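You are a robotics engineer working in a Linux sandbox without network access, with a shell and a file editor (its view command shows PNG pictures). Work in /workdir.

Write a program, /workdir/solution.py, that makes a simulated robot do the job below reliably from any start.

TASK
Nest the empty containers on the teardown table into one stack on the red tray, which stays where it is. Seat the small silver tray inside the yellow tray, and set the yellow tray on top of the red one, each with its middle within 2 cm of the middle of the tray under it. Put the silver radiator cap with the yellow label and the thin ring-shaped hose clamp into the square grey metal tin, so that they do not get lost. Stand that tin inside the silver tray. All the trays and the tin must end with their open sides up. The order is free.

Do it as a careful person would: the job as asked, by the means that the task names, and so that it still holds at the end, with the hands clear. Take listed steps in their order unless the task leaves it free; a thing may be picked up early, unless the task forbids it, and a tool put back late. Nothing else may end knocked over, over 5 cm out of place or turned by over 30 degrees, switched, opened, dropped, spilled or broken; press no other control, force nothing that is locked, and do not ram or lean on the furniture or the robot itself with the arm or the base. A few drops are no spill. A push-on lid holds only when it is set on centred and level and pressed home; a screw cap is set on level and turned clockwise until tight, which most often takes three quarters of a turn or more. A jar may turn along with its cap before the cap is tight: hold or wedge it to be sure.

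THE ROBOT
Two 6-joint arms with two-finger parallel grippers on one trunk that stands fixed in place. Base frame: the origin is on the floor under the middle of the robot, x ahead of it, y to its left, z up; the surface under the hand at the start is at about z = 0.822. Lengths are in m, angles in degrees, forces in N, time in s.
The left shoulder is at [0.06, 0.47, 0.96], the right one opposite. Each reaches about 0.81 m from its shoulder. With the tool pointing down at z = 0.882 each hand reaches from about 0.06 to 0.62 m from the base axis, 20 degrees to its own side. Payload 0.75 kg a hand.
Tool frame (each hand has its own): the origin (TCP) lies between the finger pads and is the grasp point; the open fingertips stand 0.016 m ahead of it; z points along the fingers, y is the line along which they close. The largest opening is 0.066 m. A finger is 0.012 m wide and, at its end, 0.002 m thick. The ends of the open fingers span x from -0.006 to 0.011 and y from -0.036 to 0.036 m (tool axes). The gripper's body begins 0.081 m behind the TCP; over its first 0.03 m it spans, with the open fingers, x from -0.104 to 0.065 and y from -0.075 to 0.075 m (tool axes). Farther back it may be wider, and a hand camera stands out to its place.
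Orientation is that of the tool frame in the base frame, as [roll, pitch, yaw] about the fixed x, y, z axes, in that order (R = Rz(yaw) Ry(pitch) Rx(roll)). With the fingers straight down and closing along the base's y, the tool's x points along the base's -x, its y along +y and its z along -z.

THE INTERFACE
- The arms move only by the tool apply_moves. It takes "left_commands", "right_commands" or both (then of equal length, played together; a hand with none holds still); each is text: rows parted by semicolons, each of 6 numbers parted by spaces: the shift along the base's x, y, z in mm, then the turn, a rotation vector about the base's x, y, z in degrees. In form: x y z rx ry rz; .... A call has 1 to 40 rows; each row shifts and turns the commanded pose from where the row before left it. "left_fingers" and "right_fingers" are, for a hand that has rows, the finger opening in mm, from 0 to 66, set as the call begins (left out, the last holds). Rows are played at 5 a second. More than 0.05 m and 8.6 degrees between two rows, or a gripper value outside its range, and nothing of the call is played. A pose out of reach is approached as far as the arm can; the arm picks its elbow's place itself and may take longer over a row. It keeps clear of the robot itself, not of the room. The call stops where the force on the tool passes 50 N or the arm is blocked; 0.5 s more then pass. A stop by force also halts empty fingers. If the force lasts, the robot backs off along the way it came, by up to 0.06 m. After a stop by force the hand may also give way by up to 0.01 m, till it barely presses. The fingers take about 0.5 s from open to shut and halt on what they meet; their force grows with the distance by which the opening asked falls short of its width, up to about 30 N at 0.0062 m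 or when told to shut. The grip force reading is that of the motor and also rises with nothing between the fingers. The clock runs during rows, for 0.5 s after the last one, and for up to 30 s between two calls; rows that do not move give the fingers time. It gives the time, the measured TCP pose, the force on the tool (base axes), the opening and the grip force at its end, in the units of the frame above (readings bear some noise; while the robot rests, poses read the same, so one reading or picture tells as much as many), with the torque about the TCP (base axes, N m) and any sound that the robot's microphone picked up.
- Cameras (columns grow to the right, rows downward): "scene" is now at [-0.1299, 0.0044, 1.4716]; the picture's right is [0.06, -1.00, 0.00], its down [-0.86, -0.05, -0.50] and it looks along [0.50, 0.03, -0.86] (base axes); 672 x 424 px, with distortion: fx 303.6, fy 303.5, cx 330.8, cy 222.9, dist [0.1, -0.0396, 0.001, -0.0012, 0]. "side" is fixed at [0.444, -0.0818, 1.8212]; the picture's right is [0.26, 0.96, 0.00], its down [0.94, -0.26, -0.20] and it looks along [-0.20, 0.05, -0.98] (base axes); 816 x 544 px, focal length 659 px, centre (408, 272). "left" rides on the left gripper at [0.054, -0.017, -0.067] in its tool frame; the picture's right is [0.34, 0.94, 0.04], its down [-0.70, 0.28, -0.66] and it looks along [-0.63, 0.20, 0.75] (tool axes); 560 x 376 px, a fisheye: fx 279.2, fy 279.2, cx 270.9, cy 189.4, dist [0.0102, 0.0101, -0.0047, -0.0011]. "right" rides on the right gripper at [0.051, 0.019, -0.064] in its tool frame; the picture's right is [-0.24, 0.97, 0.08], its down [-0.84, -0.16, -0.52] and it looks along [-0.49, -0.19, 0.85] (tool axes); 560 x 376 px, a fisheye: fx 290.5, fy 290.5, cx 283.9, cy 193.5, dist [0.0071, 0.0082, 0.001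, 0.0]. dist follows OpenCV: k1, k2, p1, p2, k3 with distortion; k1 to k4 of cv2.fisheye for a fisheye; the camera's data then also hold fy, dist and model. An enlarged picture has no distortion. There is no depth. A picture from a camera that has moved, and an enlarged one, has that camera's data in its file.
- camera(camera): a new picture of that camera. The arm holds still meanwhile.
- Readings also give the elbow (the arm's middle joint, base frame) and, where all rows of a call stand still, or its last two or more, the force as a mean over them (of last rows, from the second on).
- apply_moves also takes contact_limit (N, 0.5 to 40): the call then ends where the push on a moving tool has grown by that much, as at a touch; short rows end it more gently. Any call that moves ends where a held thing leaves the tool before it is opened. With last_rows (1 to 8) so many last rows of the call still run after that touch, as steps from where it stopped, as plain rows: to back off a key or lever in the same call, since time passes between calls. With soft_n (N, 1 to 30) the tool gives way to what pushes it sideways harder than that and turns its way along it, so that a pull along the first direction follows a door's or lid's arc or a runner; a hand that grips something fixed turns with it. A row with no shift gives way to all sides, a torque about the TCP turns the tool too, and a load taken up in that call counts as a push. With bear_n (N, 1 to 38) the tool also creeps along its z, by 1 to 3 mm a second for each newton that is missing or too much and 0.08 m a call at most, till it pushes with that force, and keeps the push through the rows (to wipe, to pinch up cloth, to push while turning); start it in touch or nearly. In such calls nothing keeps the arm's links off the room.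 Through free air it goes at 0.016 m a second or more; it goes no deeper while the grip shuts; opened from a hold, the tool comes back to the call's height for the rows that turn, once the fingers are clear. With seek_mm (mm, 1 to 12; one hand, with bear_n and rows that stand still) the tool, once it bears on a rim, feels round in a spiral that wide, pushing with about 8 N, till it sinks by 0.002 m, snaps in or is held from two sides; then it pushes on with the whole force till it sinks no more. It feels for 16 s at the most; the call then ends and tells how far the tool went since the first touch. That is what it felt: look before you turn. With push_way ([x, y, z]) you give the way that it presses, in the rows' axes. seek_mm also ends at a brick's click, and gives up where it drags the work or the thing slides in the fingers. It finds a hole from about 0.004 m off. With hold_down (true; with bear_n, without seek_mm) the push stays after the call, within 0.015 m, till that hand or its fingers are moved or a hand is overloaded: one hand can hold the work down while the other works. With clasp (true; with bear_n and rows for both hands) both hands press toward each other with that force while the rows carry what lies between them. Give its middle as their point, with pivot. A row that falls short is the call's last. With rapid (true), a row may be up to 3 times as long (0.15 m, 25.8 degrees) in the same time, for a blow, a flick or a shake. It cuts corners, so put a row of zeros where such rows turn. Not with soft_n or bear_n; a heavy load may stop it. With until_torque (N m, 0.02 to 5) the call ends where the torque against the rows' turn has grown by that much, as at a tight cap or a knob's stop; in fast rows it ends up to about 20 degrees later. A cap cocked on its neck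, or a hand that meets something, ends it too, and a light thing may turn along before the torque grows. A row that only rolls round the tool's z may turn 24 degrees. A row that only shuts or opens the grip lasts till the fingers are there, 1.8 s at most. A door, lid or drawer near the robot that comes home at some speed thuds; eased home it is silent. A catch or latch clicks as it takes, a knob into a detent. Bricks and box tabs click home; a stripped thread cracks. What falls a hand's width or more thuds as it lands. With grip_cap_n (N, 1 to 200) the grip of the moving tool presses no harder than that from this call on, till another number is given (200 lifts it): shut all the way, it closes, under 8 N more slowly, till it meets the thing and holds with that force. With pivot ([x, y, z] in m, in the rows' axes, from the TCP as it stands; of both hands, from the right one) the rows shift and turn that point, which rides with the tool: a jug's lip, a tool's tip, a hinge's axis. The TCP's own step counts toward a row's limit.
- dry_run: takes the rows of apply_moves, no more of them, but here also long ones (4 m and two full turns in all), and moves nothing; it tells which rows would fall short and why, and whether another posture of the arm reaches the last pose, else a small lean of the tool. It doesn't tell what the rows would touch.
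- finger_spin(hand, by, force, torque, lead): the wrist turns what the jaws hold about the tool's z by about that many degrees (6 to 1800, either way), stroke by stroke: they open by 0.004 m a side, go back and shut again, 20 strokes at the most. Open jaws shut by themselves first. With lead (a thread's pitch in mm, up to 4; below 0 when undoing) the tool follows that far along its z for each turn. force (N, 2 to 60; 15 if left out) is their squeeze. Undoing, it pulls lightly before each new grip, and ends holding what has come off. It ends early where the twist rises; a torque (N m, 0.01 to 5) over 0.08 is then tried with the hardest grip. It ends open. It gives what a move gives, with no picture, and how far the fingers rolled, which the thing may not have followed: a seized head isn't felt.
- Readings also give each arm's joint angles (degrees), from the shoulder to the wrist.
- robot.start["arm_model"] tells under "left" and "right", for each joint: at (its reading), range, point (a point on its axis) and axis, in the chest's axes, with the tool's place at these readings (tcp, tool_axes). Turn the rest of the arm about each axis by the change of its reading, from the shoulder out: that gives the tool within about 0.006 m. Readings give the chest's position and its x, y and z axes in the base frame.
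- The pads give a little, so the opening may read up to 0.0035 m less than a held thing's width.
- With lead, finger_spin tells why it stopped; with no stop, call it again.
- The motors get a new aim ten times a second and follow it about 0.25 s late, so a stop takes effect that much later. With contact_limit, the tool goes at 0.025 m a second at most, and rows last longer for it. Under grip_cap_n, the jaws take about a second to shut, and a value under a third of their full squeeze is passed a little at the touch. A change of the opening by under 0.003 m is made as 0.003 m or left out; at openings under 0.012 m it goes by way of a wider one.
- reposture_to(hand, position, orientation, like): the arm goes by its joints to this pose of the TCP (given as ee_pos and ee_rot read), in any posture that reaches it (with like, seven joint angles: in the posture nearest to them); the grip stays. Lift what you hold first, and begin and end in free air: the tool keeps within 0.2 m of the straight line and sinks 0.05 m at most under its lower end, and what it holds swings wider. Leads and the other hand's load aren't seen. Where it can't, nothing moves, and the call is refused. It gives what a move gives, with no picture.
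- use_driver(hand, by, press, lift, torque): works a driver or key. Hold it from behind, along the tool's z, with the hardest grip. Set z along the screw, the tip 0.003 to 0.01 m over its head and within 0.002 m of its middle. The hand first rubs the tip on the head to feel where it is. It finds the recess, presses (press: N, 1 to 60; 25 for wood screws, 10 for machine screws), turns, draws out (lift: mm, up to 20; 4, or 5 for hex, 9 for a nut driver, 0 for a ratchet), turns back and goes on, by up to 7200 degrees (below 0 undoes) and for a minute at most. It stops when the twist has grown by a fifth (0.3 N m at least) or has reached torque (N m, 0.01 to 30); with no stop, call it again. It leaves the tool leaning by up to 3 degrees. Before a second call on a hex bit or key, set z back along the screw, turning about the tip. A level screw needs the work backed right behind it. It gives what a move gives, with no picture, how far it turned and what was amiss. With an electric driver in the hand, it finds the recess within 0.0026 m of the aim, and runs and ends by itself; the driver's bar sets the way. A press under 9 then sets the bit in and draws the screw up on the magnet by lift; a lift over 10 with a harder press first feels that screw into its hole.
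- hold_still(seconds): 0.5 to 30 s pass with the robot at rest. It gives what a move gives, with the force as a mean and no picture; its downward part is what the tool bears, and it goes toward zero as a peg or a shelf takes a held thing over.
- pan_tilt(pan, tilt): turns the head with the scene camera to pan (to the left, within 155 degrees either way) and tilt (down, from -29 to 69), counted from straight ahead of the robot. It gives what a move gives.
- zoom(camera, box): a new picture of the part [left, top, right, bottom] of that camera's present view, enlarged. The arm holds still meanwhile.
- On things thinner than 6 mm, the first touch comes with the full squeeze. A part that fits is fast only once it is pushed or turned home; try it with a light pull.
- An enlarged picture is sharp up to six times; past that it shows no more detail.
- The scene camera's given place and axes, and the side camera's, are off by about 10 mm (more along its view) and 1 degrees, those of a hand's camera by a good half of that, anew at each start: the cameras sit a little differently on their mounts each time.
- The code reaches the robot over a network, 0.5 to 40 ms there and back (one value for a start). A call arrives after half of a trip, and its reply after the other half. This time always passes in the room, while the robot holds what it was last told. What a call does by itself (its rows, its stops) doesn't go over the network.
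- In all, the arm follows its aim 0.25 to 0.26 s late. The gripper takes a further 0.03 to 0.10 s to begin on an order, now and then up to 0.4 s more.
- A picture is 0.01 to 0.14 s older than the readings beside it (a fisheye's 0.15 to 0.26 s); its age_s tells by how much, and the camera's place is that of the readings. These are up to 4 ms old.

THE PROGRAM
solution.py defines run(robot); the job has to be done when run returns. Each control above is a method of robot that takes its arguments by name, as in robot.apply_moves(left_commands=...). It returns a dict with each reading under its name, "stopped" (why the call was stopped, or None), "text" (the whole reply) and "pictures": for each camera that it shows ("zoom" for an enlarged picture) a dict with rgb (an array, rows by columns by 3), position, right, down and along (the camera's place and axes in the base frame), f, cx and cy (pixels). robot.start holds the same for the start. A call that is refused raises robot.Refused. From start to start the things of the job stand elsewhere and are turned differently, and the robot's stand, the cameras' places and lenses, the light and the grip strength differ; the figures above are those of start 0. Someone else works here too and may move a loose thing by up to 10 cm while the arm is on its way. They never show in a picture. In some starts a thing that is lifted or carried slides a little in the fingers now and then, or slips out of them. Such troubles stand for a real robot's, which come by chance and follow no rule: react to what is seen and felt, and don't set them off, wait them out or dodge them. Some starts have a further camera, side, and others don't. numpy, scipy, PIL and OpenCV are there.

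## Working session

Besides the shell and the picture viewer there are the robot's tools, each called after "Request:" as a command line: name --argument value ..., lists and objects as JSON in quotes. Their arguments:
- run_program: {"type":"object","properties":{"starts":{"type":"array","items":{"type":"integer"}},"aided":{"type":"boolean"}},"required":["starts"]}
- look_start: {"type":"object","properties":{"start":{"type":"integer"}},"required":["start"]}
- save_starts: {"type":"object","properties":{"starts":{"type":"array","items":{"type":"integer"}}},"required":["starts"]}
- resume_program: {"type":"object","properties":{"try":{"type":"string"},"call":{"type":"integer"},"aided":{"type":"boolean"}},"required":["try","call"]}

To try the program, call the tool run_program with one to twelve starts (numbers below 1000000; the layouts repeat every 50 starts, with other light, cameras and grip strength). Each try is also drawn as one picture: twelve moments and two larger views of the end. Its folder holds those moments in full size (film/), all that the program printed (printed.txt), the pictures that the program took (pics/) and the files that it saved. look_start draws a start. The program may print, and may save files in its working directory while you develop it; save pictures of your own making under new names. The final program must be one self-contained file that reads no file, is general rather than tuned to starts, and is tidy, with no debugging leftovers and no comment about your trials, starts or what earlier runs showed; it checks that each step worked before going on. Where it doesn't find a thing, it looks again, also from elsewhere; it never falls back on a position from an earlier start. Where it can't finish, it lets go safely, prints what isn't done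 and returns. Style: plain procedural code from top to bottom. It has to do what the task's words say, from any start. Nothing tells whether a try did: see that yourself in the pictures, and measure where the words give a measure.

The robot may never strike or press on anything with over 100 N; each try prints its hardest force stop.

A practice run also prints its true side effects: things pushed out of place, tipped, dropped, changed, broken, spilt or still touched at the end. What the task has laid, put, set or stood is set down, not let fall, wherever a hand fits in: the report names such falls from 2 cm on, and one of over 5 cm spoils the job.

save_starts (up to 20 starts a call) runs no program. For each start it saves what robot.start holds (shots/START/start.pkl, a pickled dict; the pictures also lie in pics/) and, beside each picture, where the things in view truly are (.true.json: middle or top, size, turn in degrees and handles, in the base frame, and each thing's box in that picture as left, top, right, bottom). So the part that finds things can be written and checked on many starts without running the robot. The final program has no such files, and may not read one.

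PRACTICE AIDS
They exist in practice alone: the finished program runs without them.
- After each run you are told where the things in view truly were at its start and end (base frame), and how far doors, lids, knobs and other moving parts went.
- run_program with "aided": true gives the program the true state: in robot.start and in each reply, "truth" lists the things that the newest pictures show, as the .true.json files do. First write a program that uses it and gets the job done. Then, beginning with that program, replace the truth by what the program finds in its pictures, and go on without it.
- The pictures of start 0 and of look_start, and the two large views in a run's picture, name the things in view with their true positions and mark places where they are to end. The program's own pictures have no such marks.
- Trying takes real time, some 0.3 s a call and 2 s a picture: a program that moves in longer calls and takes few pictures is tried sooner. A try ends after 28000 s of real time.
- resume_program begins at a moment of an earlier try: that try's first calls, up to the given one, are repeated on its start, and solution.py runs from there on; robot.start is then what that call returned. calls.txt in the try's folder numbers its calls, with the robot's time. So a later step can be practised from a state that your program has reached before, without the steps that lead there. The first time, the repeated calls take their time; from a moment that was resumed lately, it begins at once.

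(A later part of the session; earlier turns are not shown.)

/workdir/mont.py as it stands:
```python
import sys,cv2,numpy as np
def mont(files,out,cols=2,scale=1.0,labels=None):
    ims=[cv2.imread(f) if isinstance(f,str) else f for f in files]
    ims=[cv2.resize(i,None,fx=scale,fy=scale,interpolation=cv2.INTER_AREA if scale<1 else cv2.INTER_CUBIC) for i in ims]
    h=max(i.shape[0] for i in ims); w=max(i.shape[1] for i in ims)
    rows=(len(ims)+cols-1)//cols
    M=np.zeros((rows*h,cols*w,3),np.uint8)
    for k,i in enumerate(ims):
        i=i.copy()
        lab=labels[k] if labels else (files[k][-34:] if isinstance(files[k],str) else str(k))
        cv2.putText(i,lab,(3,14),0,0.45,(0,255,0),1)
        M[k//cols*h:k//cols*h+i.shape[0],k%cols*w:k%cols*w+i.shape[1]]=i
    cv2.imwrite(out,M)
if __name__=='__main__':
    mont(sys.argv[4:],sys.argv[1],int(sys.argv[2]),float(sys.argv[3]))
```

```bash
cd /workdir && cat src/g_act.py src/h_run.py trace.py
```

```text
# ---------------------------------------------------------------------------------------------
# Steering a hand by the cameras
# ---------------------------------------------------------------------------------------------

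SNUG, LOOSE, SWIVELLING = (0.7, 0.4, 0.7, 0.7, 0.7, 0.5), (4, 0.4, 6, 2.5, 5, 1), (4, 0.4, 6, 2.5, 5, 5)


def make_hand(start, name):
    """A hand, with its camera's seat measured from how the fingers show in it."""
    shoulder = np.add(start["arm_model"][name]["point"][1], start["chest position"])
    hand = SimpleNamespace(name=name, shoulder=shoulder, ways=np.zeros(6), error=np.zeros(6), error_heading=0.0,
                           doubt=spread(14, 14, 2.5, 3), load=None, grip=None)
    view = make_view(start["pictures"][name])
    view.pose = inv(read_pose(start, hand)) @ view.pose
    fit = track(view, finger_shape(read_opening(start, hand)), np.eye(4), spread(6, 6, 1, 1))
    hand.camera = inv(fit.pose) @ view.pose if fit.match > FOUND else view.pose
    return hand


def sight(job, hand, view, name, least_match, slide=np.zeros((6, 6))):
    """Corrects the hand by a standing thing in its own view, or by its load, which may slide, in the scene camera's."""
    tool, held = tool_pose(job, hand), name == hand.load
    pose = load_pose(job, hand) if held else job.poses[name]
    if not held:
        view.pose = tool @ hand.camera
    there = lever(tool, pose)
    doubt = there @ hand.doubt @ there.T + slide + fit_bias(view, SHAPES[name], pose) + spread(1, 1, 0.4, 0.4)
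    fit = track(view, SHAPES[name], pose, doubt, screens(job, name))
    if fit.match > least_match:
        surprise, gain = step_between(pose, fit.pose), hand.doubt @ there.T @ inv(doubt)
        if held:
            hand.grip = inv(nudged(pose, slide @ inv(doubt) @ surprise)) @ tool
        reading, tool = read_pose(job.readings, hand), nudged(tool, gain @ (surprise if held else -surprise))
        hand.error, hand.error_heading = step_between(reading, tool), heading_of(hand, reading[:3, 3])
        hand.doubt = hand.doubt - gain @ (doubt - inv(inv(doubt) + fit.information)) @ gain.T
    return fit


def sight_containers(job, hand, view, besides=None):
    """Corrects the hand by the containers that stand well in its view; of a coloured one a little will do."""
    for name, pose in job.poses.items():
        view.pose, shape = tool_pose(job, hand) @ hand.camera, SHAPES[name]
        shown = len(visible_edges(view, shape, pose, screens(job, name)))
        if name not in (besides, *PARTS) and shown > (45 if shape.metal else 6):
            sight(job, hand, view, name, SURE)
    view.pose = tool_pose(job, hand) @ hand.camera


def look(job, hand, besides=None):
    view = make_view(job.robot.camera(camera=hand.name)["pictures"][hand.name])
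    sight_containers(job, hand, view, besides)
    return view


def slide_doubt(job, hand, deviations):
    """A doubt of the load's pose, from standard deviations in millimetres and degrees along the tool's axes."""
    tool = tool_pose(job, hand)
    axes = lever(tool, load_pose(job, hand)) @ np.kron(np.diag([MM, DEG]), tool[:3, :3]) * deviations
    return axes @ axes.T


def measure_grip(job, hand, view):
    """Measures how the load sits in the fingers: as before, unless it has clearly slid along their faces."""
    shape, pose, bodies = SHAPES[hand.load], load_pose(job, hand), screens(job, hand.load)
    kept = refine(view, shape, pose, pose, slide_doubt(job, hand, SNUG), bodies)
    slid = track(view, shape, raised(pose, -3 * MM), slide_doubt(job, hand, SWIVELLING if hand.load in PARTS else LOOSE), bodies)
    fit = slid if slid.match > kept.match + 0.08 else kept
    if fit.match > LIKELY:
        hand.grip = inv(fit.pose) @ tool_pose(job, hand)
    return fit


def is_holding(job, hand):
    return bool(hand.load) and read_opening(job.readings, hand) > 0.3 * grip_width(hand.load)


def check_load(job, hand):
    if not is_holding(job, hand):
        raise Trouble(f"the {hand.load} is not between the fingers")
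    if read_opening(job.readings, hand) > 2 * grip_width(hand.load):
        raise Sagging(f"the {hand.load} sits askew in the fingers")


def check_sag(job, hand, scene, expected, grip_fit):
    """Corrects the hand by its load in the scene camera's view, unless the load hangs far from where it should."""
    error = hand.error
    fit = sight(job, hand, scene, hand.load, FOUND)
    if fit.shape and fit.match <= FOUND:
        hand.doubt = hand.doubt + spread(5, 5, 1, 1.5)
        fit = sight(job, hand, scene, hand.load, FOUND, slide_doubt(job, hand, LOOSE))
    agreement = sum(each.count * (each.match - (LIKELY + FOUND) / 2) for each in (fit, grip_fit))
    if agreement < 0 or tilt_of(inv(expected) @ load_pose(job, hand)) > 10 * DEG:
        hand.error = error
        raise Sagging(f"the {hand.load} has slid in the fingers")


def look_at_load(job, hand, base=None):
    """Measures the grip and the hand anew, and makes sure that the base has stayed in its place."""
    check_load(job, hand)
    view = look(job, hand, base)
    expected = load_pose(job, hand)
    grip_fit = measure_grip(job, hand, view)
    fits = []
    if hand.load not in PARTS:
        scene = zoom_on(job, expected[:3, 3], 0.85 * CLOSE)
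        check_sag(job, hand, scene, expected, grip_fit)
        if base:
            fits.append(track(scene, SHAPES[base], job.poses[base], spread(1, 1, 0.3, 0.5), screens(job, base)))
    if base:
        fits.append(sight(job, hand, view, base, LIKELY if hand.load in PARTS else FOUND))
    if any(fit.shape for fit in fits) and best_of(fits).match <= LIKELY:
        raise Trouble(f"the {base} is not where it was")


# ---------------------------------------------------------------------------------------------
# Moving a thing
# ---------------------------------------------------------------------------------------------

def take(job, plan):
    """Comes down on the thing in stages, with a look at each, and grips it."""
    hand, name, wanted = plan.hand, plan.name, job.poses[plan.name] @ plan.grip
    way_in, depth = job.poses[name][:3, 2], SHAPES[name].size[2] - SHAPES[name].tips
    stages = [frame((depth + 0.008) * way_in + height * UP) @ wanted for height in (0.032, 0)]
    tolerance = (3 if name in PARTS else 4.5) * MM
    move(job, hand, [overhead(job, stages[0])], taking_opening(name))
    for stage in (*stages, wanted, wanted, wanted):
        fit = sight(job, hand, look(job, hand, name), name, LIKELY)
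        if fit.match <= LIKELY and (fit.shape or stage is not wanted):
            raise Trouble(f"the {name} is not where it was")
        if miss_of(tool_pose(job, hand), wanted) < tolerance:
            break
        move_straight(job, hand, stage)
        if stage is wanted and miss_of(tool_pose(job, hand), wanted) > 2.5 * tolerance:
            raise Trouble(f"the fingers do not get round the {name}")
    centring = frame((inv(tool_pose(job, hand)) @ wanted)[:3, 3] * [0, 1, 0])
    hand.load, hand.grip = name, inv(job.poses.pop(name)) @ tool_pose(job, hand) @ centring
    play(job, hand, [], 0)
    check_load(job, hand)


def lift(job, hand, height):
    check_load(job, hand)
    move_straight(job, hand, raised(tool_pose(job, hand), height - load_pose(job, hand)[2, 3]))
    check_load(job, hand)


def carry(job, hand, goal, heights):
    """A container goes in stages, with a look before each: if it sagged, it would sweep things along."""
    way = carry_way(load_pose(job, hand), goal, heights)
    for stage in [way] if hand.load in PARTS else way[1:, None]:
        look_at_load(job, hand)
        move(job, hand, stage @ hand.grip, pace=0.7)


def touch_down(job, hand, aim):
    """Lowers the load from the height that it was last sent to till it stays behind, then eases off."""
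    heights = [np.inf, load_pose(job, hand)[2, 3]]
    while heights[-1] - aim < (5 if heights[-2] - heights[-1] < 2 * MM else 15) * MM and aim > job.table - 0.03:
        play(job, hand, [[0, 0, -2 * MM, 0, 0, 0]] * 2)
        aim -= 4 * MM
        heights.append(load_pose(job, hand)[2, 3])
    play(job, hand, [[0, 0, min((heights[-1] - aim) / 3, 3 * MM), 0, 0, 0]] * 3)


def deepest_goal(job, hand, goal):
    """The pose near the goal at which the fingers bring their part deepest into the tin."""
    tin, balls = job.poses["tin"], hand_balls(leaving_opening(hand.load))
    points = np.r_[placed(hand.grip, balls[balls[:, 2] > -0.035, :3]), SHAPES[hand.load].edges[:, 0]]
    shifts = np.arange(-8, 9, 1.6) * MM
    trials = nudged(goal, [[x, y, 0, 0, 0, yaw * DEG] for x, y, yaw in product(shifts, shifts, (-8, 0, 8))])
    floor = tin[2, 3] + WALL + sum(SHAPES[name].size[2] for name in job.in_tin)
    goal = raised(goal, 0.005)
    for height in np.arange(goal[2, 3], floor, -2 * MM):
        trials[:, 2, 3] = height
        room = distance_to(tin, SHAPES["tin"].blocks[1:], placed(trials, points).reshape(-1, 3)).reshape(len(trials), -1).min(1)
        if room.max() < 0.5 * MM:
            break
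        goal = trials[room.argmax()].copy()
    return goal


def bring(job, plan):
    """Carries the load over its goal, lines it up just above the rim and lowers it."""
    hand, goal, name = plan.hand, plan.goal, plan.name
    rim = job.poses[plan.base][2, 3] + SHAPES[plan.base].size[2] if plan.base else goal[2, 3]
    carry(job, hand, goal, plan.heights)
    look_at_load(job, hand, plan.base)
    for _ in range(3):
        move_straight(job, hand, carried(goal, rim + 0.012) @ hand.grip)
        look_at_load(job, hand, plan.base)
        if miss_of(load_pose(job, hand), carried(goal, rim + 0.012)) < 4 * MM:
            break
    if plan.base == "tin":
        goal = deepest_goal(job, hand, goal)
    move(job, hand, straight(carried(goal, rim + 0.004), goal) @ hand.grip, pace=0.25)
    if plan.base != "tin":
        touch_down(job, hand, goal[2, 3])
    look_at_load(job, hand, plan.base)
    pose = load_pose(job, hand)
    aside, above = norm((pose - goal)[:2, 3]), (pose - goal)[2, 3]
    if plan.base == "tin":
        in_place = aside < 0.015 and pose[2, 3] < rim - 0.012
    else:
        in_place = aside < 0.01 and above < (0.014 if name == "tin" else 0.022) and (name in PARTS or tilt_of(pose) < 7 * DEG)
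    if not in_place:
        raise Trouble(f"the {name} does not go down to its place")


def deliver(job, plan, start):
    """Brings the load to its goal. After a trouble it finds the base anew and tries again, or puts the load back."""
    hand, name, base = plan.hand, plan.name, BASES[plan.name]
    lift(job, hand, plan.heights[0])
    for _ in range(3):
        height, base_pose = plan.heights[-1], job.poses[base]
        try:
            bring(job, plan)
            return plan
        except Sagging as trouble:
            if norm((load_pose(job, hand) - plan.goal)[:2, 3]) < SHAPES[name].size[0] - 0.06:
                raise
            print(trouble)
            break
        except Trouble as trouble:
            print(trouble)
        lift(job, hand, height)
        if not locate(job, base):
            break
        again = plan if miss_of(job.poses[base], base_pose) < 4 * MM else None
        here = carried(load_pose(job, hand), height - CLEARANCE)
        plan = plan_transfer(job, name, here, [hand], as_choices([(hand.grip, 0)])) or again
        if not plan:
            break
        plan.heights = carry_heights(job, name, here, plan.goal)
    pose = load_pose(job, hand)
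    move(job, hand, carry_way(pose, start, np.full(9, pose[2, 3])) @ hand.grip, pace=0.7)
    raise Trouble(f"the {name} is put back")


def let_go(job, hand):
    """Opens the fingers a little and draws the hand straight up."""
    if hand.load:
        opening = max(leaving_opening(hand.load), read_opening(job.readings, hand) + 4)
        job.poses[hand.load], hand.load = load_pose(job, hand), None
        play(job, hand, [], opening)
    for _ in range(3):
        tool = tool_pose(job, hand)
        if miss_of(tool, overhead(job, tool)) > 0.015:
            with suppress(Trouble):
                move_straight(job, hand, overhead(job, tool))


def rest(job, hand):
    move(job, hand, [REST_POSES[hand.name]])


def lies_in_tin(job, hand, name):
    view, floor = look(job, hand), job.poses["tin"][:3, 3] + WALL * UP
    fits = [fit for shape, rise in product(WAYS[name], (0, 0.02))
            for fit in search(view, shape, floor + rise * UP, 0.025, screens(job, name))]
    return best_of(fits).match > LIKELY


def transfer(job, plan):
    """Moves a thing onto its base, or a stage toward it. Whatever happens, the hand ends empty and at rest."""
    hand, name, start = plan.hand, plan.name, job.poses[plan.name]
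    try:
        take(job, plan)
        plan = deliver(job, plan, start)
        let_go(job, hand)
        if plan.base == "tin":
            job.in_tin[name] = lies_in_tin(job, hand, name)
            del job.poses[name]
        elif not plan.base:
            job.relays.append(name)
        job.setbacks = 0
    except Trouble as trouble:
        print(trouble)
        job.setbacks += 1
        job.failed_grips[name].append(plan.grip)
        if name == "tin":
            job.in_tin = dict.fromkeys(job.in_tin, False)
        if is_holding(job, hand):
            with suppress(Trouble):
                move_straight(job, hand, raised(tool_pose(job, hand), -8 * MM))
                touch_down(job, hand, load_pose(job, hand)[2, 3])
        let_go(job, hand)
    rest(job, hand)

# ---------------------------------------------------------------------------------------------
# The job. job.in_tin holds the parts that were let go in the tin, and whether that was checked.
# ---------------------------------------------------------------------------------------------

def search_from_hands(job, name):
    """Tells whether a hand's camera finds the thing from above, nearest to its last place first."""
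    spots = [np.array([0.42, y, job.table]) for y in (-0.1, 0.1, -0.3, 0.3, -0.5)]
    if name in job.poses:
        spots.insert(0, np.r_[job.poses.pop(name)[:2, 3], job.table])
    for spot in spots:
        hand = job.hands[int(spot[1] < 0)]
        move(job, hand, [level(*(spot + 0.19 * UP), heading_of(hand, spot)) @ DOWNWARD], WIDEST_OPENING)
        view = look(job, hand)
        fit = best_of([fit for shape in WAYS[name] for fit in search(view, shape, spot, 0.15, screens(job, name))])
        if fit.match > FOUND:
            note_place(job, name, view, fit)
        rest(job, hand)
        if name in job.poses:
            return


def look_around(job):
    """Finds all things anew, from the top of the stack down. A part in doubt must not lie outside the tin."""
    for name in reversed(SHAPES):
        if name not in job.in_tin:
            if name not in job.lost and not locate(job, name):
                search_from_hands(job, name)
        elif not job.in_tin[name]:
            job.in_tin[name] = True
            if locate(job, name):
                del job.in_tin[name]
    for name in PARTS:
        if name in job.poses and "tin" in job.poses:
            middle = placed(job.poses[name], SHAPES[name].size[None] * UP / 2)
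            if distance_to(job.poses["tin"], outer_block(SHAPES["tin"]), middle)[0] < 0:
                job.in_tin[name] = True
                del job.poses[name]
    job.lost = [name for name in SHAPES if name not in (*job.poses, *job.in_tin)]


def is_done(job, name):
    if name in PARTS or name in job.lost or BASES[name] in job.lost:
        return name in job.in_tin
    seat = inv(job.poses[BASES[name]]) @ job.poses[name]
    height = SHAPES["red tray"].size[2] if name == "yellow tray" else WALL
    return (norm(seat[:2, 3]) < (0.03 if name == "tin" else 0.017) and abs(seat[2, 3] - height) < 8 * MM
            and tilt_of(seat) < 4 * DEG)


def next_plan(job):
    """A plan for the first thing that is still to be moved and can be, shunning grips that have failed."""
    for name, base in BASES.items():
        if is_done(job, name) or name in job.lost or base in job.lost or len(job.failed_grips[name]) > 5:
            continue
        if tilt_of(job.poses[base]) > 10 * DEG:
            continue
        grips = grips_for(name)
        grips.costs += [hand_crowding(job, job.poses, tool, taking_opening(name)) for tool in job.poses[name] @ grips.poses]
        for failed in job.failed_grips[name]:
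            grips.costs += np.exp(-np.square((grips.poses - failed) * [1, 1, 1, 20]).sum((1, 2)))
        plan = plan_transfer(job, name, job.poses[name], job.hands, grips)
        if plan:
            return plan
    return None


def get_ready(job):
    """Clears the view, surveys the table and takes the hands' first errors from their pictures of the start."""
    for hand in job.hands:
        rest(job, hand)
    aim_head(job, 0, 50)
    survey(job)
    resting, job.readings = job.readings, job.robot.start
    for hand in job.hands:
        sight_containers(job, hand, make_view(job.readings["pictures"][hand.name]))
    job.readings = resting
    if len(job.poses) < len(SHAPES):
        look_around(job)


def run(robot):
    job = SimpleNamespace(robot=robot, readings=dict(robot.start), table=TABLE_GUESS, levelling=np.eye(4), first_views=[],
                          poses={}, in_tin={}, lost=[], relays=[], setbacks=0, failed_grips={name: [] for name in BASES},
                          hands=[make_hand(robot.start, name) for name in ("left", "right")])
    try:
        get_ready(job)
        for _ in range(20):
            plan = next_plan(job)
            if not plan:
                break
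            transfer(job, plan)
            look_around(job)
    except (Trouble, robot.Refused) as trouble:
        print(trouble)
    job.lost = [name for name in SHAPES if name not in (*job.poses, *job.in_tin)]
    undone = [f"the {name} is not in its place at the {BASES[name]}" for name in BASES if not is_done(job, name)]
    print("Not done: " + "; ".join(undone) if undone else "Done.")

# ===== practice tracing (not part of the final program) =====
import pickle as _pk, time as _tm, traceback as _tb
np.set_printoptions(precision=1,suppress=True,linewidth=220,floatmode='fixed')
_U=np.r_[[1/MM]*3,[1/DEG]*3]; _D=SimpleNamespace(rec=[],views={},fits=[],T={},n=0,tag='',job=None,last=None)
_NM={'parts tray':'red tray','sorting tray':'yellow tray','bolt tray':'silver tray','screw tin':'tin','radiator cap':'cap','hose clamp':'clamp'}
_print=print; _out=[]
def print(*a):
    t=' '.join(map(str,a)); _out.append(t)
    if not t.startswith((' ','PLAN')): _print(t)
class _Rec:
    def __init__(s,r): s.r=r; s.start=r.start; s.Refused=r.Refused
    def __getattr__(s,k):
        def f(**a):
            _D.n+=1
            try: o=getattr(s.r,k)(**a)
            except s.Refused as e: _D.rec.append((k,a,str(e))); print('    REFUSED',k,e); raise
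            _D.rec.append((k,a,{**o,'pictures':{c:{**p,'rgb':None} for c,p in o.get('pictures',{}).items()}}))
            for t in o.get('truth',[]) or []:
                if t['name'] in _NM: _D.T[_NM[t['name']]]=t
            if k=='apply_moves':
                x=o['text'].split('head pan')[-1].split('\n',1)[1:]
                if x and x[0].strip() or o['stopped']: print('    TEXT',_D.n,o['stopped'],x)
            return o
        return f
def _wrap(name,after=None,before=None):
    g=globals(); f=g[name]
    def w(*a,**k):
        c=before(*a,**k) if before else None
        r=f(*a,**k)
        if after: after(r,c,*a,**k)
        return r
    g[name]=w
def _mv(r,c,p): r.n=_D.n
_wrap('make_view',_mv)
def _tr(r,c,view,shape,expected,doubt,bodies=(),kind='track'):
    nm=next((n for n in SHAPES if any(s is shape for s in WAYS[n])),'other'); ee=visible_edges(view,shape,r.pose,bodies); ne=len(ee)
    _D.last='m%.2f n%d'%(r.match,ne); _D.fits.append(dict(kind=kind,n=view.n,cam=view.pose.copy(),name=nm,pose=r.pose,expected=expected,match=r.match,doubt=doubt,info=r.information,px=drawn_edges(view,ee,r.pose)[:2] if ne else None,bodies=[(p,np.float32(b),m) for p,b,m in bodies]))
_wrap('track',_tr)
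_tp=lambda job,hand,*a,**k: tool_pose(job,hand)
_wrap('sight',lambda r,c,job,hand,view,name,lm,*a: print('    #%d %s'%(view.n,'scene' if name==hand.load else 'sight'),name[:6].ljust(6),_D.last,'ok' if r.match>lm else 'NO',step_between(c,tool_pose(job,hand))*_U,'err',hand.error*_U),_tp)
_wrap('measure_grip',lambda r,c,job,hand,view: print('    #%d grip       '%view.n,'m%.2f n%d'%(r.match,r.count),step_between(c,load_pose(job,hand))*_U,'open %.1f'%read_opening(job.readings,hand)),lambda job,hand,view: load_pose(job,hand))
_wrap('measure_grip',lambda r,c,job,hand,view: r.shape and _tr(r,None,view,r.shape,r.pose,None,screens(job,hand.load),'close'))
_wrap('move',lambda r,c,job,hand,poses,*a,**k: print('   #%d move'%_D.n,hand.name,(poses[-1]-c)[:3,3]/MM,'miss',step_between(poses[-1],tool_pose(job,hand))*_U,'strain %.2f'%strain(hand,np.array(poses)).max()),_tp)
_wrap('touch_down',lambda r,c,job,hand,aim: print('   #%d touch'%_D.n,'from #%d'%c[0],'moved',step_between(c[1],tool_pose(job,hand))*_U,'above aim %.1f'%((load_pose(job,hand)[2,3]-aim)/MM)),lambda job,hand,aim:(_D.n,tool_pose(job,hand)))
def _pl(p,c,job,name,*a,**k):
    if not p: print('no plan for',name); return
    print('PLAN',name,p.hand.name,'->',p.base,'lean %.0f cost %.1f carry %.0f-%.0f'%(180-tilt_of(p.grip)/DEG,p.cost,*(p.heights[[0,-1]]-job.table)/MM),'grip',p.grip[:3,3]/MM,'goal',p.goal[:3,3]/MM,'yaw %.0f'%(yaw_of(p.goal)/DEG),'%.0fs'%(_tm.process_time()-c))
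_wrap('plan_transfer',_pl,lambda *a,**k:_tm.process_time())
def _way(name,sh): return next((i for i,s in enumerate(WAYS[name]) if s is sh),-1)
def _cf(r,c,job,name,shape,guess):
    v,f=r
    if f.shape: _tr(f,None,v,f.shape,guess,None,screens(job,name),'close')
    print('  #%d fit'%_D.n,name.ljust(11),'m%.2f w%d'%(f.match,_way(name,f.shape)),f.pose[:3,3]/MM,'yaw %.1f tilt %.1f'%(yaw_of(f.pose)/DEG,tilt_of(f.pose)/DEG),'from guess',step_between(guess,f.pose)*_U)
_wrap('close_fit',_cf)
_wrap('settled',lambda r,c,job,name,view,pose: print('    unsettled',name) if r is pose and SHAPES[name].metal else None)
def _bo(r,c,fits): _D.best=r
_wrap('best_of',_bo)
def _lk(r,c,job,hand,*a): _D.views[r.n]=dict(cam=r.pose.copy(),poses=dict(job.poses),table=job.table,tool=tool_pose(job,hand),opening=read_opening(job.readings,hand)); _D.view=r
_wrap('look',_lk)
def _zo(r,c,job,*a): _D.views[r.n]=dict(cam=r.pose.copy(),poses=dict(job.poses),table=job.table)
_wrap('zoom_on',_zo)
def _lt(r,c,job,hand,name):
    f=_D.best; print('    #%d in tin'%_D.n,name,'m%.2f w%d'%(f.match,_way(name,f.shape)),r)
    if f.shape: _tr(f,None,_D.view,f.shape,f.pose,None,screens(job,name),'close')
_wrap('lies_in_tin',_lt)
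def _ll(r,c,job,hand,base=None):
    if base:
        e=step_between(job.poses[base],load_pose(job,hand)); x=''
        if base in _D.T and hand.load in _D.T:
            a,b=_D.T[hand.load],_D.T[base]; x=('TRUE',(np.array(a['centre'])-b['centre']-UP*(a['size'][2]-b['size'][2])/2)/MM,'tilt',a['tilt'])
        print('    load',hand.load[:3],'over base',e[:3]/MM,'tilt %.1f'%(tilt_of(load_pose(job,hand))/DEG),*x)
_wrap('look_at_load',_ll)
_run=run
def run(robot):
    t=_tm.process_time()
    try: _run(_Rec(robot))
    except KeyboardInterrupt: pass
    except Exception: print('CRASH',_tb.format_exc())
    print('calls',_D.n,'pictures',sum(k in('camera','zoom') for k,_,_ in _D.rec),'cpu %.0f'%(_tm.process_time()-t))
    open('trace.txt','w').write('\n'.join(_out)+'\n')
    if type(robot).__name__!='Replay': _pk.dump(dict(start=robot.start,rec=_D.rec,fits=_D.fits,views=_D.views),open('log.pkl','wb'))
```

```bash
cd /workdir && cat dev.py t10.py inj_survey.py tr.sh st.py; ls runs; ls runs/014* | head -30; grep -l Replay *.py
```

```text
import glob,pickle,sys,time
for f in sorted(glob.glob('/workdir/src/*.py')): exec(compile(open(f).read(),f,'exec'))
from mont import mont
np.set_printoptions(precision=1,suppress=True,linewidth=200,floatmode='fixed')
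NM={'parts tray':'red tray','sorting tray':'yellow tray','bolt tray':'silver tray','screw tin':'tin','radiator cap':'cap','hose clamp':'clamp'}
MN={v:k for k,v in NM.items()}
def tpose(t):
    P=level(t['centre'][0],t['centre'][1],t['foot_top_z'][0],t['yaw']*DEG)
    if t['tilt']: P[2,3]=t['centre'][2]-t['size'][2]/2
    return P@frame([-0.004,0,0]) if t['name']=='hose clamp' else P
def draw(view,shape,pose,bodies=(),col=(0,255,0),im=None):
    if im is None: im=np.uint8(view.image[...,::-1]).copy()
    e=visible_edges(view,shape,pose,bodies)
    if len(e):
        m,r,n=drawn_edges(view,e,pose)
        for a,b in zip(m-0.5*r,m+0.5*r): cv2.line(im,tuple((a*16).astype(int)),tuple((b*16).astype(int)),col,1,cv2.LINE_AA,4)
    return im
def spose(S,h):
    P=frame(S[h+'_ee_pos']); P[:3,:3]=Rotation.from_euler('xyz',S[h+'_ee_rot'],degrees=True).as_matrix(); return P
U=np.r_[[1/MM]*3,[1/DEG]*3]
import json,os
def picfiles(run):
    calls=[int(l.split()[0]) for l in open(f'/workdir/runs/{run}/calls.txt') if l.split()[3] in('camera','zoom')]
    fs=sorted([f for f in glob.glob(f'/workdir/runs/{run}/pics/*.png') if '/000_' not in f],key=lambda f:int(os.path.basename(f).split('_')[0]))
    return dict(zip(calls[-len(fs):] if len(fs)<len(calls) else calls,fs))
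def pic(run,n):
    f=picfiles(run)[n]; p=json.load(open(f[:-3]+'json')); p['rgb']=cv2.imread(f)[...,::-1].copy(); return p
def show(items,cols=3,scale=0.8,out='v/a.png'):
    ims=[];labs=[]
    for run,ns in items:
        F=pickle.load(open(f'runs/{run}/log.pkl','rb'))['fits'] if os.path.exists(f'runs/{run}/log.pkl') else []
        for n in ns:
            im=pic(run,n)['rgb'][...,::-1].copy()
            for f in F:
                if f['n']==n and f['px'] is not None and (f['kind']=='close' or not any(g['n']==n and g['kind']=='close' for g in F)):
                    m,r=f['px']
                    for a,b in zip(m-0.4*r,m+0.4*r): cv2.line(im,tuple((a*16).astype(int)),tuple((b*16).astype(int)),(0,255,0) if f['match']>0.5 else (255,0,255),1,cv2.LINE_AA,4)
            ims.append(im); labs.append(f'{run} #{n}')
    mont(ims,out,cols,scale,labs)
from dev import *
def mkjob(s):
    import json
    T={}
    for f in glob.glob(f'shots/{s}/pics/*.true.json'):
        for t in json.load(open(f))['things']: T[t['name']]=t
    hands=[SimpleNamespace(name=n,shoulder=np.array([0.06,y,0.96]),error=np.zeros(6),error_heading=0,load=None) for n,y in(('left',.47),('right',-.47))]
    job=SimpleNamespace(relays=[],hands=hands,poses={n:tpose(T[MN[n]]) for n in SHAPES},clutter=np.zeros((len(MAP_X),len(MAP_Y))))
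    job.table=job.poses['tin'][2,3]
    front=min(placed(p,SHAPES[n].edges[:,0])[:,0].min() for n,p in job.poses.items()); job.clutter[MAP_X<front]=-1; job.clutter[MAP_X>0.62]=0.03
    return job
if __name__=='__main__':
  rng=np.random.default_rng(1)
  for s in range(int(sys.argv[1]),int(sys.argv[2])):
    job=mkjob(s); out=[]; t0=time.time()
    for n in BASES:
        for k in range(3):
            t1=time.time()
            grips=grips_for(n); grips.costs += [hand_crowding(job, job.poses, tool, taking_opening(n)) for tool in job.poses[n] @ grips.poses]
            try: p=plan_transfer(job,n,job.poses[n],job.hands,grips)
            except Trouble as e: pass
            if not p: out.append(n[:3]+" FAIL"); break
            lean=180-tilt_of(p.grip)/DEG; x=''
            if p.base:
                rel=inv(job.poses[p.base])@p.goal
                x={'cap':'h%.0f'%(rel[2,3]/MM),'clamp':'h%.0f'%(rel[2,3]/MM),'yellow tray':'tw%.0f'%((yaw_of(rel)/DEG+90)%180-90),'silver tray':'s%.0f'%(rel[1,3]/MM),'tin':''}[n]
            out.append('%s %s l%.0f c%.1f %s(%.0fs)'%(n[:3],p.hand.name[0],lean,p.cost,x if p.base else 'RELAY',time.time()-t1))
            job.poses[n]=p.goal
            if p.base: break
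        if n in PARTS: del job.poses[n]
    print(s,' | '.join(out),flush=True)

def next_plan(job): raise KeyboardInterrupt
# usage: tr.sh run from_pattern lines
grep -A$3 -m1 "$2" runs/$1/trace.txt | sed 's/ err .*//; s/  */ /g' | cut -c1-150
import sys,glob,re,numpy as np
for f in sorted(glob.glob(f'runs/{sys.argv[1]}*/trace.txt')):
    out=[]
    for l in open(f):
        if l.startswith('PLAN'): out.append('\n   '+l[5:8]+' '+re.search(r'(left|right)',l)[1][0]+re.search(r'lean (\d+)',l)[1]+':')
        m=re.search(r'over base \[(.*?)\] tilt (\S+) TRUE \[(.*?)\] tilt (\d+)',l)
        if m:
            e,t=np.array(m[1].split(),float),np.array(m[3].split(),float); out.append('z%.0f(%.0f %.0f %.0f)'%(t[2],*(e-t)))
        m=re.search(r'#(\d+) touch from #(\d+).*above aim (\S+)',l)
        if m: out.append('T%d/%s'%(int(m[1])-int(m[2]),m[3]))
    s=' '.join(out); s='\n'.join(x for x in s.split('\n') if not x.strip().startswith(('cap','cla')))
    print(f[5:-10],s)
003_start0
004_start0
005_start1
005_start11
005_start14
005_start2
005_start3
005_start4
005_start5
005_start8
006_start13
006_start7
007_start1
007_start11
008_start0
008_start10
008_start12
008_start13
008_start2
008_start3
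008_start4
008_start5
008_start6
008_start7
008_start8
008_start9
009_start0
009_start14
009_start15
009_start2
009_start4
009_start9
010_start1
010_start16
010_start17
010_start3
010_start5
010_start7
011_start1
011_start16
011_start17
011_start18
011_start19
011_start3
011_start5
011_start7
012_start16
012_start17
012_start20
012_start21
012_start22
012_start7
013_start17
013_start23
013_start24
013_start26
014_start10
014_start11
014_start12
014_start13
014_start25
014_start27
014_start28
014_start29
014_start6
014_start8
runs/014_start10:
calls.txt
film
film.png
log.pkl
pics
printed.txt
solution.py
trace.txt

runs/014_start11:
calls.txt
film
film.png
log.pkl
pics
printed.txt
solution.py
trace.txt

runs/014_start12:
calls.txt
film
film.png
log.pkl
pics
printed.txt
solution.py
trace.txt

solution.py
trace.py
```

```bash
cd /workdir && for s in 6 8 10 11 12 13 25 27 28 29; do echo "== $s"; grep " fit " runs/014_start$s/trace.txt | sed 's/  */ /g' | cut -c1-140 | head -12; done
```

```text
== 6
 #9 fit red tray m0.84 w0 [534.1 -76.6 821.4] yaw 75.8 tilt 0.4 from guess [ 0.0 -0.2 -0.3 0.1 0.0 0.0]
 #10 fit yellow tray m0.79 w0 [475.2 182.2 821.1] yaw 95.5 tilt 0.5 from guess [-0.8 -0.3 0.7 0.2 0.0 0.2]
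 #11 fit silver tray m0.74 w0 [344.1 54.8 818.8] yaw 88.6 tilt 0.7 from guess [ 0.6 -0.3 -1.2 -0.2 0.0 -0.0]
 #12 fit tin m0.65 w0 [ 463.4 -382.9 819.3] yaw 65.4 tilt 1.4 from guess [-1.6 0.7 1.2 -0.1 -0.4 -0.1]
 #13 fit cap m0.69 w0 [ 334.8 -297.0 818.0] yaw 79.2 tilt 0.8 from guess [ 1.0 -1.1 -2.0 -0.1 -0.1 0.2]
 #14 fit clamp m0.79 w0 [359.7 -79.6 815.7] yaw -69.1 tilt 1.4 from guess [ 1.3 -0.6 -2.4 0.3 -0.7 0.5]
== 8
 #8 fit red tray m0.88 w0 [ 436.8 -193.0 817.0] yaw 155.9 tilt 0.9 from guess [-0.3 -0.4 -0.2 -0.1 0.1 -0.0]
 #9 fit yellow tray m0.88 w0 [466.0 46.5 815.5] yaw 86.0 tilt 1.1 from guess [ 0.1 -0.2 -0.5 0.0 0.1 0.0]
 #10 fit silver tray m0.77 w0 [320.4 30.6 816.3] yaw 85.2 tilt 0.4 from guess [-0.3 -0.5 -0.3 -0.3 0.1 -0.3]
 #11 fit tin m0.68 w0 [ 448.2 -430.2 811.6] yaw -1.5 tilt 1.3 from guess [ 0.3 -0.9 -0.6 -0.2 -0.2 0.2]
 #12 fit cap m0.67 w0 [ 314.6 -355.0 820.3] yaw 143.8 tilt 0.4 from guess [ 3.4 -3.5 -6.0 -0.2 0.3 0.1]
 #13 fit clamp m0.82 w0 [ 276.1 -146.0 816.3] yaw -61.0 tilt 0.1 from guess [ 0.3 -0.6 -1.5 -0.4 -0.0 0.2]
== 10
 #9 fit red tray m0.88 w0 [502.7 -79.5 839.9] yaw 87.5 tilt 0.9 from guess [-0.1 -0.3 -0.4 -0.0 0.0 -0.0]
 #10 fit yellow tray m0.89 w1 [510.6 136.6 822.5] yaw -94.9 tilt 17.8 from guess [ -12.4 0.7 -17.1 -28.4 3.1 -177.6]
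 #11 fit silver tray m0.68 w0 [363.7 90.4 839.9] yaw 98.2 tilt 0.5 from guess [-0.3 -0.2 -0.2 -0.1 0.2 -0.0]
 #12 fit tin m0.72 w0 [ 424.8 -351.3 838.2] yaw 36.4 tilt 0.2 from guess [-5.7 3.4 4.7 0.6 0.8 0.7]
 #13 fit cap m0.66 w0 [ 301.0 -371.7 835.9] yaw 102.0 tilt 0.6 from guess [-0.6 0.1 0.2 0.1 0.0 -0.2]
 #14 fit clamp m0.82 w0 [ 394.9 -273.7 837.9] yaw 171.7 tilt 0.7 from guess [-3.0 1.3 3.0 0.3 -0.2 0.6]
 #15 fit clamp m0.82 w0 [ 395.0 -273.7 838.2] yaw 171.8 tilt 0.4 from guess [ 0.1 -0.0 -0.1 0.0 -0.4 0.1]
 #16 fit cap m0.66 w0 [ 300.3 -371.1 838.5] yaw 102.1 tilt 0.6 from guess [-0.1 0.1 0.2 -0.6 -0.2 0.0]
 #17 fit tin m0.72 w0 [ 425.2 -351.6 838.4] yaw 36.4 tilt 0.5 from guess [ 0.0 0.0 0.0 -0.2 0.5 0.0]
 #18 fit silver tray m0.68 w0 [363.8 90.4 838.4] yaw 98.2 tilt 0.4 from guess [ 0.0 -0.0 0.0 0.1 0.4 -0.0]
 #32 fit red tray m0.88 w0 [503.0 -79.6 838.3] yaw 87.5 tilt 1.2 from guess [ 0.1 -0.0 -0.0 -0.2 1.2 0.0]
== 11
 #10 fit red tray m0.87 w0 [401.7 -60.0 798.9] yaw 64.1 tilt 1.7 from guess [-0.4 -0.2 0.0 0.1 0.1 0.0]
 #11 fit yellow tray m0.87 w0 [428.9 285.9 800.9] yaw 85.5 tilt 1.5 from guess [-0.0 0.1 -0.5 0.1 0.0 0.1]
 #12 fit silver tray m0.79 w0 [283.9 159.9 802.5] yaw 89.8 tilt 1.0 from guess [ 0.2 -0.0 -1.2 -0.2 0.0 -0.1]
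 #13 fit tin m0.69 w0 [ 358.8 -265.3 796.5] yaw 75.1 tilt 0.7 from guess [-2.5 0.9 1.6 0.4 0.7 -0.2]
 #14 fit cap m0.70 w0 [ 362.7 -360.8 793.6] yaw 88.6 tilt 0.2 from guess [ 6.2 -5.0 -9.3 -0.3 -0.0 -0.4]
 #15 fit clamp m0.76 w0 [268.1 -38.3 798.7] yaw 35.7 tilt 0.5 from guess [ 2.0 -0.4 -4.5 0.1 -0.3 1.2]
== 12
 #9 fit red tray m0.89 w0 [ 467.1 -133.9 828.3] yaw 167.8 tilt 0.8 from guess [-0.5 -0.2 0.2 0.0 0.1 -0.0]
 #10 fit yellow tray m0.88 w2 [489.8 83.5 809.3] yaw 76.7 tilt 13.8 from guess [ 1.2 9.2 -20.0 12.7 -2.8 -0.1]
 #11 fit silver tray m0.72 w0 [370.4 196.9 829.1] yaw 70.8 tilt 1.1 from guess [-2.7 -1.3 2.5 -0.3 0.5 -0.0]
 #12 fit tin m0.62 w0 [ 490.9 -344.8 823.9] yaw 61.0 tilt 1.0 from guess [-3.0 1.7 2.5 0.1 -0.4 -0.0]
 #13 fit cap m0.67 w0 [ 332.0 -279.4 822.7] yaw 22.4 tilt 0.5 from guess [-0.8 0.1 0.2 0.3 0.5 -0.7]
 #14 fit clamp m0.79 w0 [354.8 0.5 828.9] yaw -154.0 tilt 1.0 from guess [-0.5 -0.3 0.0 0.4 -0.3 -0.8]
 #15 fit clamp m0.80 w0 [356.0 0.5 826.2] yaw -154.6 tilt 0.6 from guess [ 0.3 0.1 -0.3 0.3 -0.6 -0.6]
 #16 fit cap m0.67 w0 [ 330.8 -278.6 826.8] yaw 22.4 tilt 0.4 from guess [-0.1 0.1 0.2 -0.4 -0.2 0.0]
 #17 fit tin m0.62 w0 [ 490.0 -344.3 826.9] yaw 61.0 tilt 0.9 from guess [-0.4 0.3 0.4 -0.7 -0.6 -0.0]
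 #18 fit silver tray m0.73 w0 [369.9 196.8 826.5] yaw 70.8 tilt 0.4 from guess [ 0.1 0.1 -0.1 0.3 -0.3 0.0]
 #27 fit red tray m0.89 w0 [ 468.5 -134.2 826.6] yaw 167.8 tilt 0.7 from guess [-0.0 0.0 0.1 0.1 0.7 0.0]
== 13
 #9 fit red tray m0.88 w0 [502.9 -70.9 814.2] yaw 101.4 tilt 1.4 from guess [-0.3 -0.2 0.1 0.0 0.1 -0.0]
 #10 fit yellow tray m0.88 w0 [486.2 178.9 818.7] yaw 88.7 tilt 1.8 from guess [-0.3 -0.1 0.0 0.1 0.2 0.1]
 #11 fit silver tray m0.70 w0 [340.0 206.2 819.0] yaw 93.6 tilt 1.5 from guess [ 0.8 0.4 -1.7 -0.0 -0.1 0.0]
 #12 fit tin m0.65 w0 [ 513.0 -372.1 806.1] yaw 84.7 tilt 0.7 from guess [-1.8 0.6 0.9 0.2 0.7 -0.4]
 #13 fit cap m0.74 w0 [ 526.8 -231.1 809.0] yaw 87.3 tilt 0.5 from guess [ 0.4 -0.4 -0.8 0.2 0.4 0.2]
 #14 fit clamp m0.73 w0 [367.8 -10.2 815.5] yaw -137.4 tilt 1.4 from guess [ 2.4 -0.0 -3.8 0.7 -0.2 -0.2]
== 25
 #9 fit red tray m0.86 w0 [ 463.3 -153.9 837.5] yaw 178.5 tilt 0.4 from guess [-0.3 -0.1 0.1 0.0 0.0 -0.0]
 #10 fit yellow tray m0.69 w2 [463.3 102.2 816.1] yaw 89.4 tilt 12.7 from guess [ -0.5 8.9 -20.3 12.5 -0.5 -0.4]
 #11 fit silver tray m0.68 w0 [328.3 91.4 834.0] yaw 91.7 tilt 0.4 from guess [-0.6 -0.6 0.3 -0.8 0.3 -0.2]
 #12 fit tin m0.57 w0 [ 513.7 -416.4 832.6] yaw 2.0 tilt 2.0 from guess [-0.9 0.2 1.2 -0.3 -0.4 0.5]
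 #13 fit tin m0.50 w2 [286.6 60.4 839.1] yaw 90.1 tilt 2.3 from guess [15.7 -4.8 -2.1 -2.4 -0.9 88.0]
 #14 fit tin m0.23 w3 [418.2 -59.0 838.7] yaw 49.3 tilt 8.5 from guess [-14.8 -15.2 -4.6 5.0 7.4 50.2]
 #15 fit tin m0.42 w3 [ 604.9 -304.1 826.0] yaw 46.1 tilt 0.4 from guess [-5.0 -6.1 -4.8 -1.4 -0.3 -0.2]
 #16 fit tin m0.35 w0 [269.6 188.4 850.7] yaw 1.9 tilt 8.1 from guess [-3.7 4.2 6.1 4.6 -0.0 1.7]
 #17 fit cap m0.74 w0 [ 306.9 -332.7 836.5] yaw 61.3 tilt 1.0 from guess [-0.1 -0.5 -0.6 -0.1 0.2 -0.2]
 #18 fit clamp m0.75 w0 [ 307.1 -146.6 833.8] yaw -114.8 tilt 1.0 from guess [-0.7 -0.1 0.5 -0.2 -0.1 -0.5]
 #19 fit clamp m0.76 w0 [ 306.4 -146.4 834.9] yaw -114.9 tilt 1.0 from guess [-0.0 0.0 0.0 -0.6 -0.9 -0.1]
 #20 fit cap m0.74 w0 [ 307.9 -333.4 835.0] yaw 61.3 tilt 1.0 from guess [-0.1 0.0 0.1 -0.7 -0.8 -0.0]
== 27
 #9 fit red tray m0.84 w0 [437.9 18.7 824.8] yaw 78.9 tilt 1.3 from guess [-1.1 -0.3 0.8 0.0 0.3 0.0]
 #10 fit yellow tray m0.88 w1 [427.5 346.2 806.1] yaw -81.1 tilt 18.1 from guess [ -11.9 -1.9 -17.7 -29.3 -4.6 -177.5]
 #11 fit silver tray m0.70 w0 [289.8 245.4 824.8] yaw 105.3 tilt 0.5 from guess [-0.3 -0.1 -0.4 -0.3 0.1 -0.1]
 #12 fit tin m0.64 w0 [ 486.8 -221.3 819.7] yaw 37.0 tilt 0.7 from guess [ 0.0 -0.1 -0.3 0.1 -0.1 -0.0]
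 #13 fit cap m0.67 w0 [ 365.1 -120.9 826.2] yaw 169.5 tilt 0.4 from guess [ 1.2 -0.6 -2.5 0.1 0.6 -0.1]
 #14 fit clamp m0.77 w0 [287.9 42.1 823.2] yaw 39.6 tilt 0.3 from guess [-0.5 -0.2 -0.0 -0.0 -0.3 -1.1]
 #15 fit clamp m0.78 w0 [287.0 42.0 824.0] yaw 39.6 tilt 0.4 from guess [-0.2 0.0 0.2 -0.2 -0.3 -0.0]
 #16 fit cap m0.68 w0 [ 367.4 -121.5 823.7] yaw 169.5 tilt 0.4 from guess [ 0.1 -0.0 -0.0 -0.4 0.0 -0.0]
 #17 fit tin m0.64 w0 [ 484.4 -220.4 823.7] yaw 37.0 tilt 1.0 from guess [-0.1 0.0 0.0 -0.6 -0.8 0.0]
 #18 fit silver tray m0.70 w0 [289.6 245.3 823.7] yaw 105.3 tilt 0.2 from guess [ 0.0 0.0 -0.0 -0.1 0.2 -0.0]
 #38 fit red tray m0.84 w0 [438.9 18.7 823.8] yaw 78.9 tilt 1.0 from guess [-0.1 0.0 0.1 -0.2 1.0 0.0]
== 28
 #9 fit red tray m0.90 w0 [500.6 -96.9 817.8] yaw 163.5 tilt 0.5 from guess [ 0.1 -0.3 -0.3 -0.0 -0.0 -0.0]
 #10 fit yellow tray m0.89 w0 [499.1 242.4 817.0] yaw 91.2 tilt 0.2 from guess [-0.3 -0.1 -0.2 0.0 0.1 -0.0]
 #11 fit silver tray m0.78 w0 [355.7 86.0 815.5] yaw 84.3 tilt 0.9 from guess [ 0.9 -0.1 -1.6 -0.2 -0.1 -0.1]
 #12 fit tin m0.69 w0 [ 558.9 -353.8 819.8] yaw 68.1 tilt 0.9 from guess [ 1.0 -0.7 -0.6 0.0 -0.0 0.1]
 #13 fit cap m0.70 w0 [ 347.8 -331.6 813.5] yaw 87.7 tilt 1.5 from guess [ 4.7 -3.6 -6.5 -0.4 -0.8 -1.5]
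 #14 fit clamp m0.80 w0 [ 408.5 -203.8 814.4] yaw 68.7 tilt 1.4 from guess [ 3.1 -1.5 -4.4 -0.5 -0.8 -0.7]
== 29
 #10 fit red tray m0.88 w0 [523.7 -95.0 816.5] yaw 90.1 tilt 0.5 from guess [-0.1 -0.3 -0.2 -0.0 0.0 -0.0]
 #11 fit yellow tray m0.89 w0 [513.6 151.6 815.0] yaw 88.2 tilt 0.3 from guess [-0.6 -0.2 0.1 0.1 0.1 0.1]
 #12 fit silver tray m0.73 w0 [372.0 224.1 810.3] yaw 85.4 tilt 0.8 from guess [ 0.8 0.5 -1.8 -0.0 -0.1 -0.1]
 #13 fit tin m0.72 w0 [ 529.9 -390.7 817.2] yaw 57.0 tilt 0.6 from guess [ 0.3 -0.4 -0.3 0.1 -0.0 0.1]
 #14 fit cap m0.69 w0 [ 365.8 -185.3 813.9] yaw 114.8 tilt 1.0 from guess [ 2.3 -1.0 -3.5 0.1 -0.4 -0.1]
 #15 fit clamp m0.73 w0 [368.8 -17.5 814.2] yaw 153.8 tilt 1.3 from guess [ 2.0 -0.3 -3.5 -0.3 -0.5 -0.0]
```

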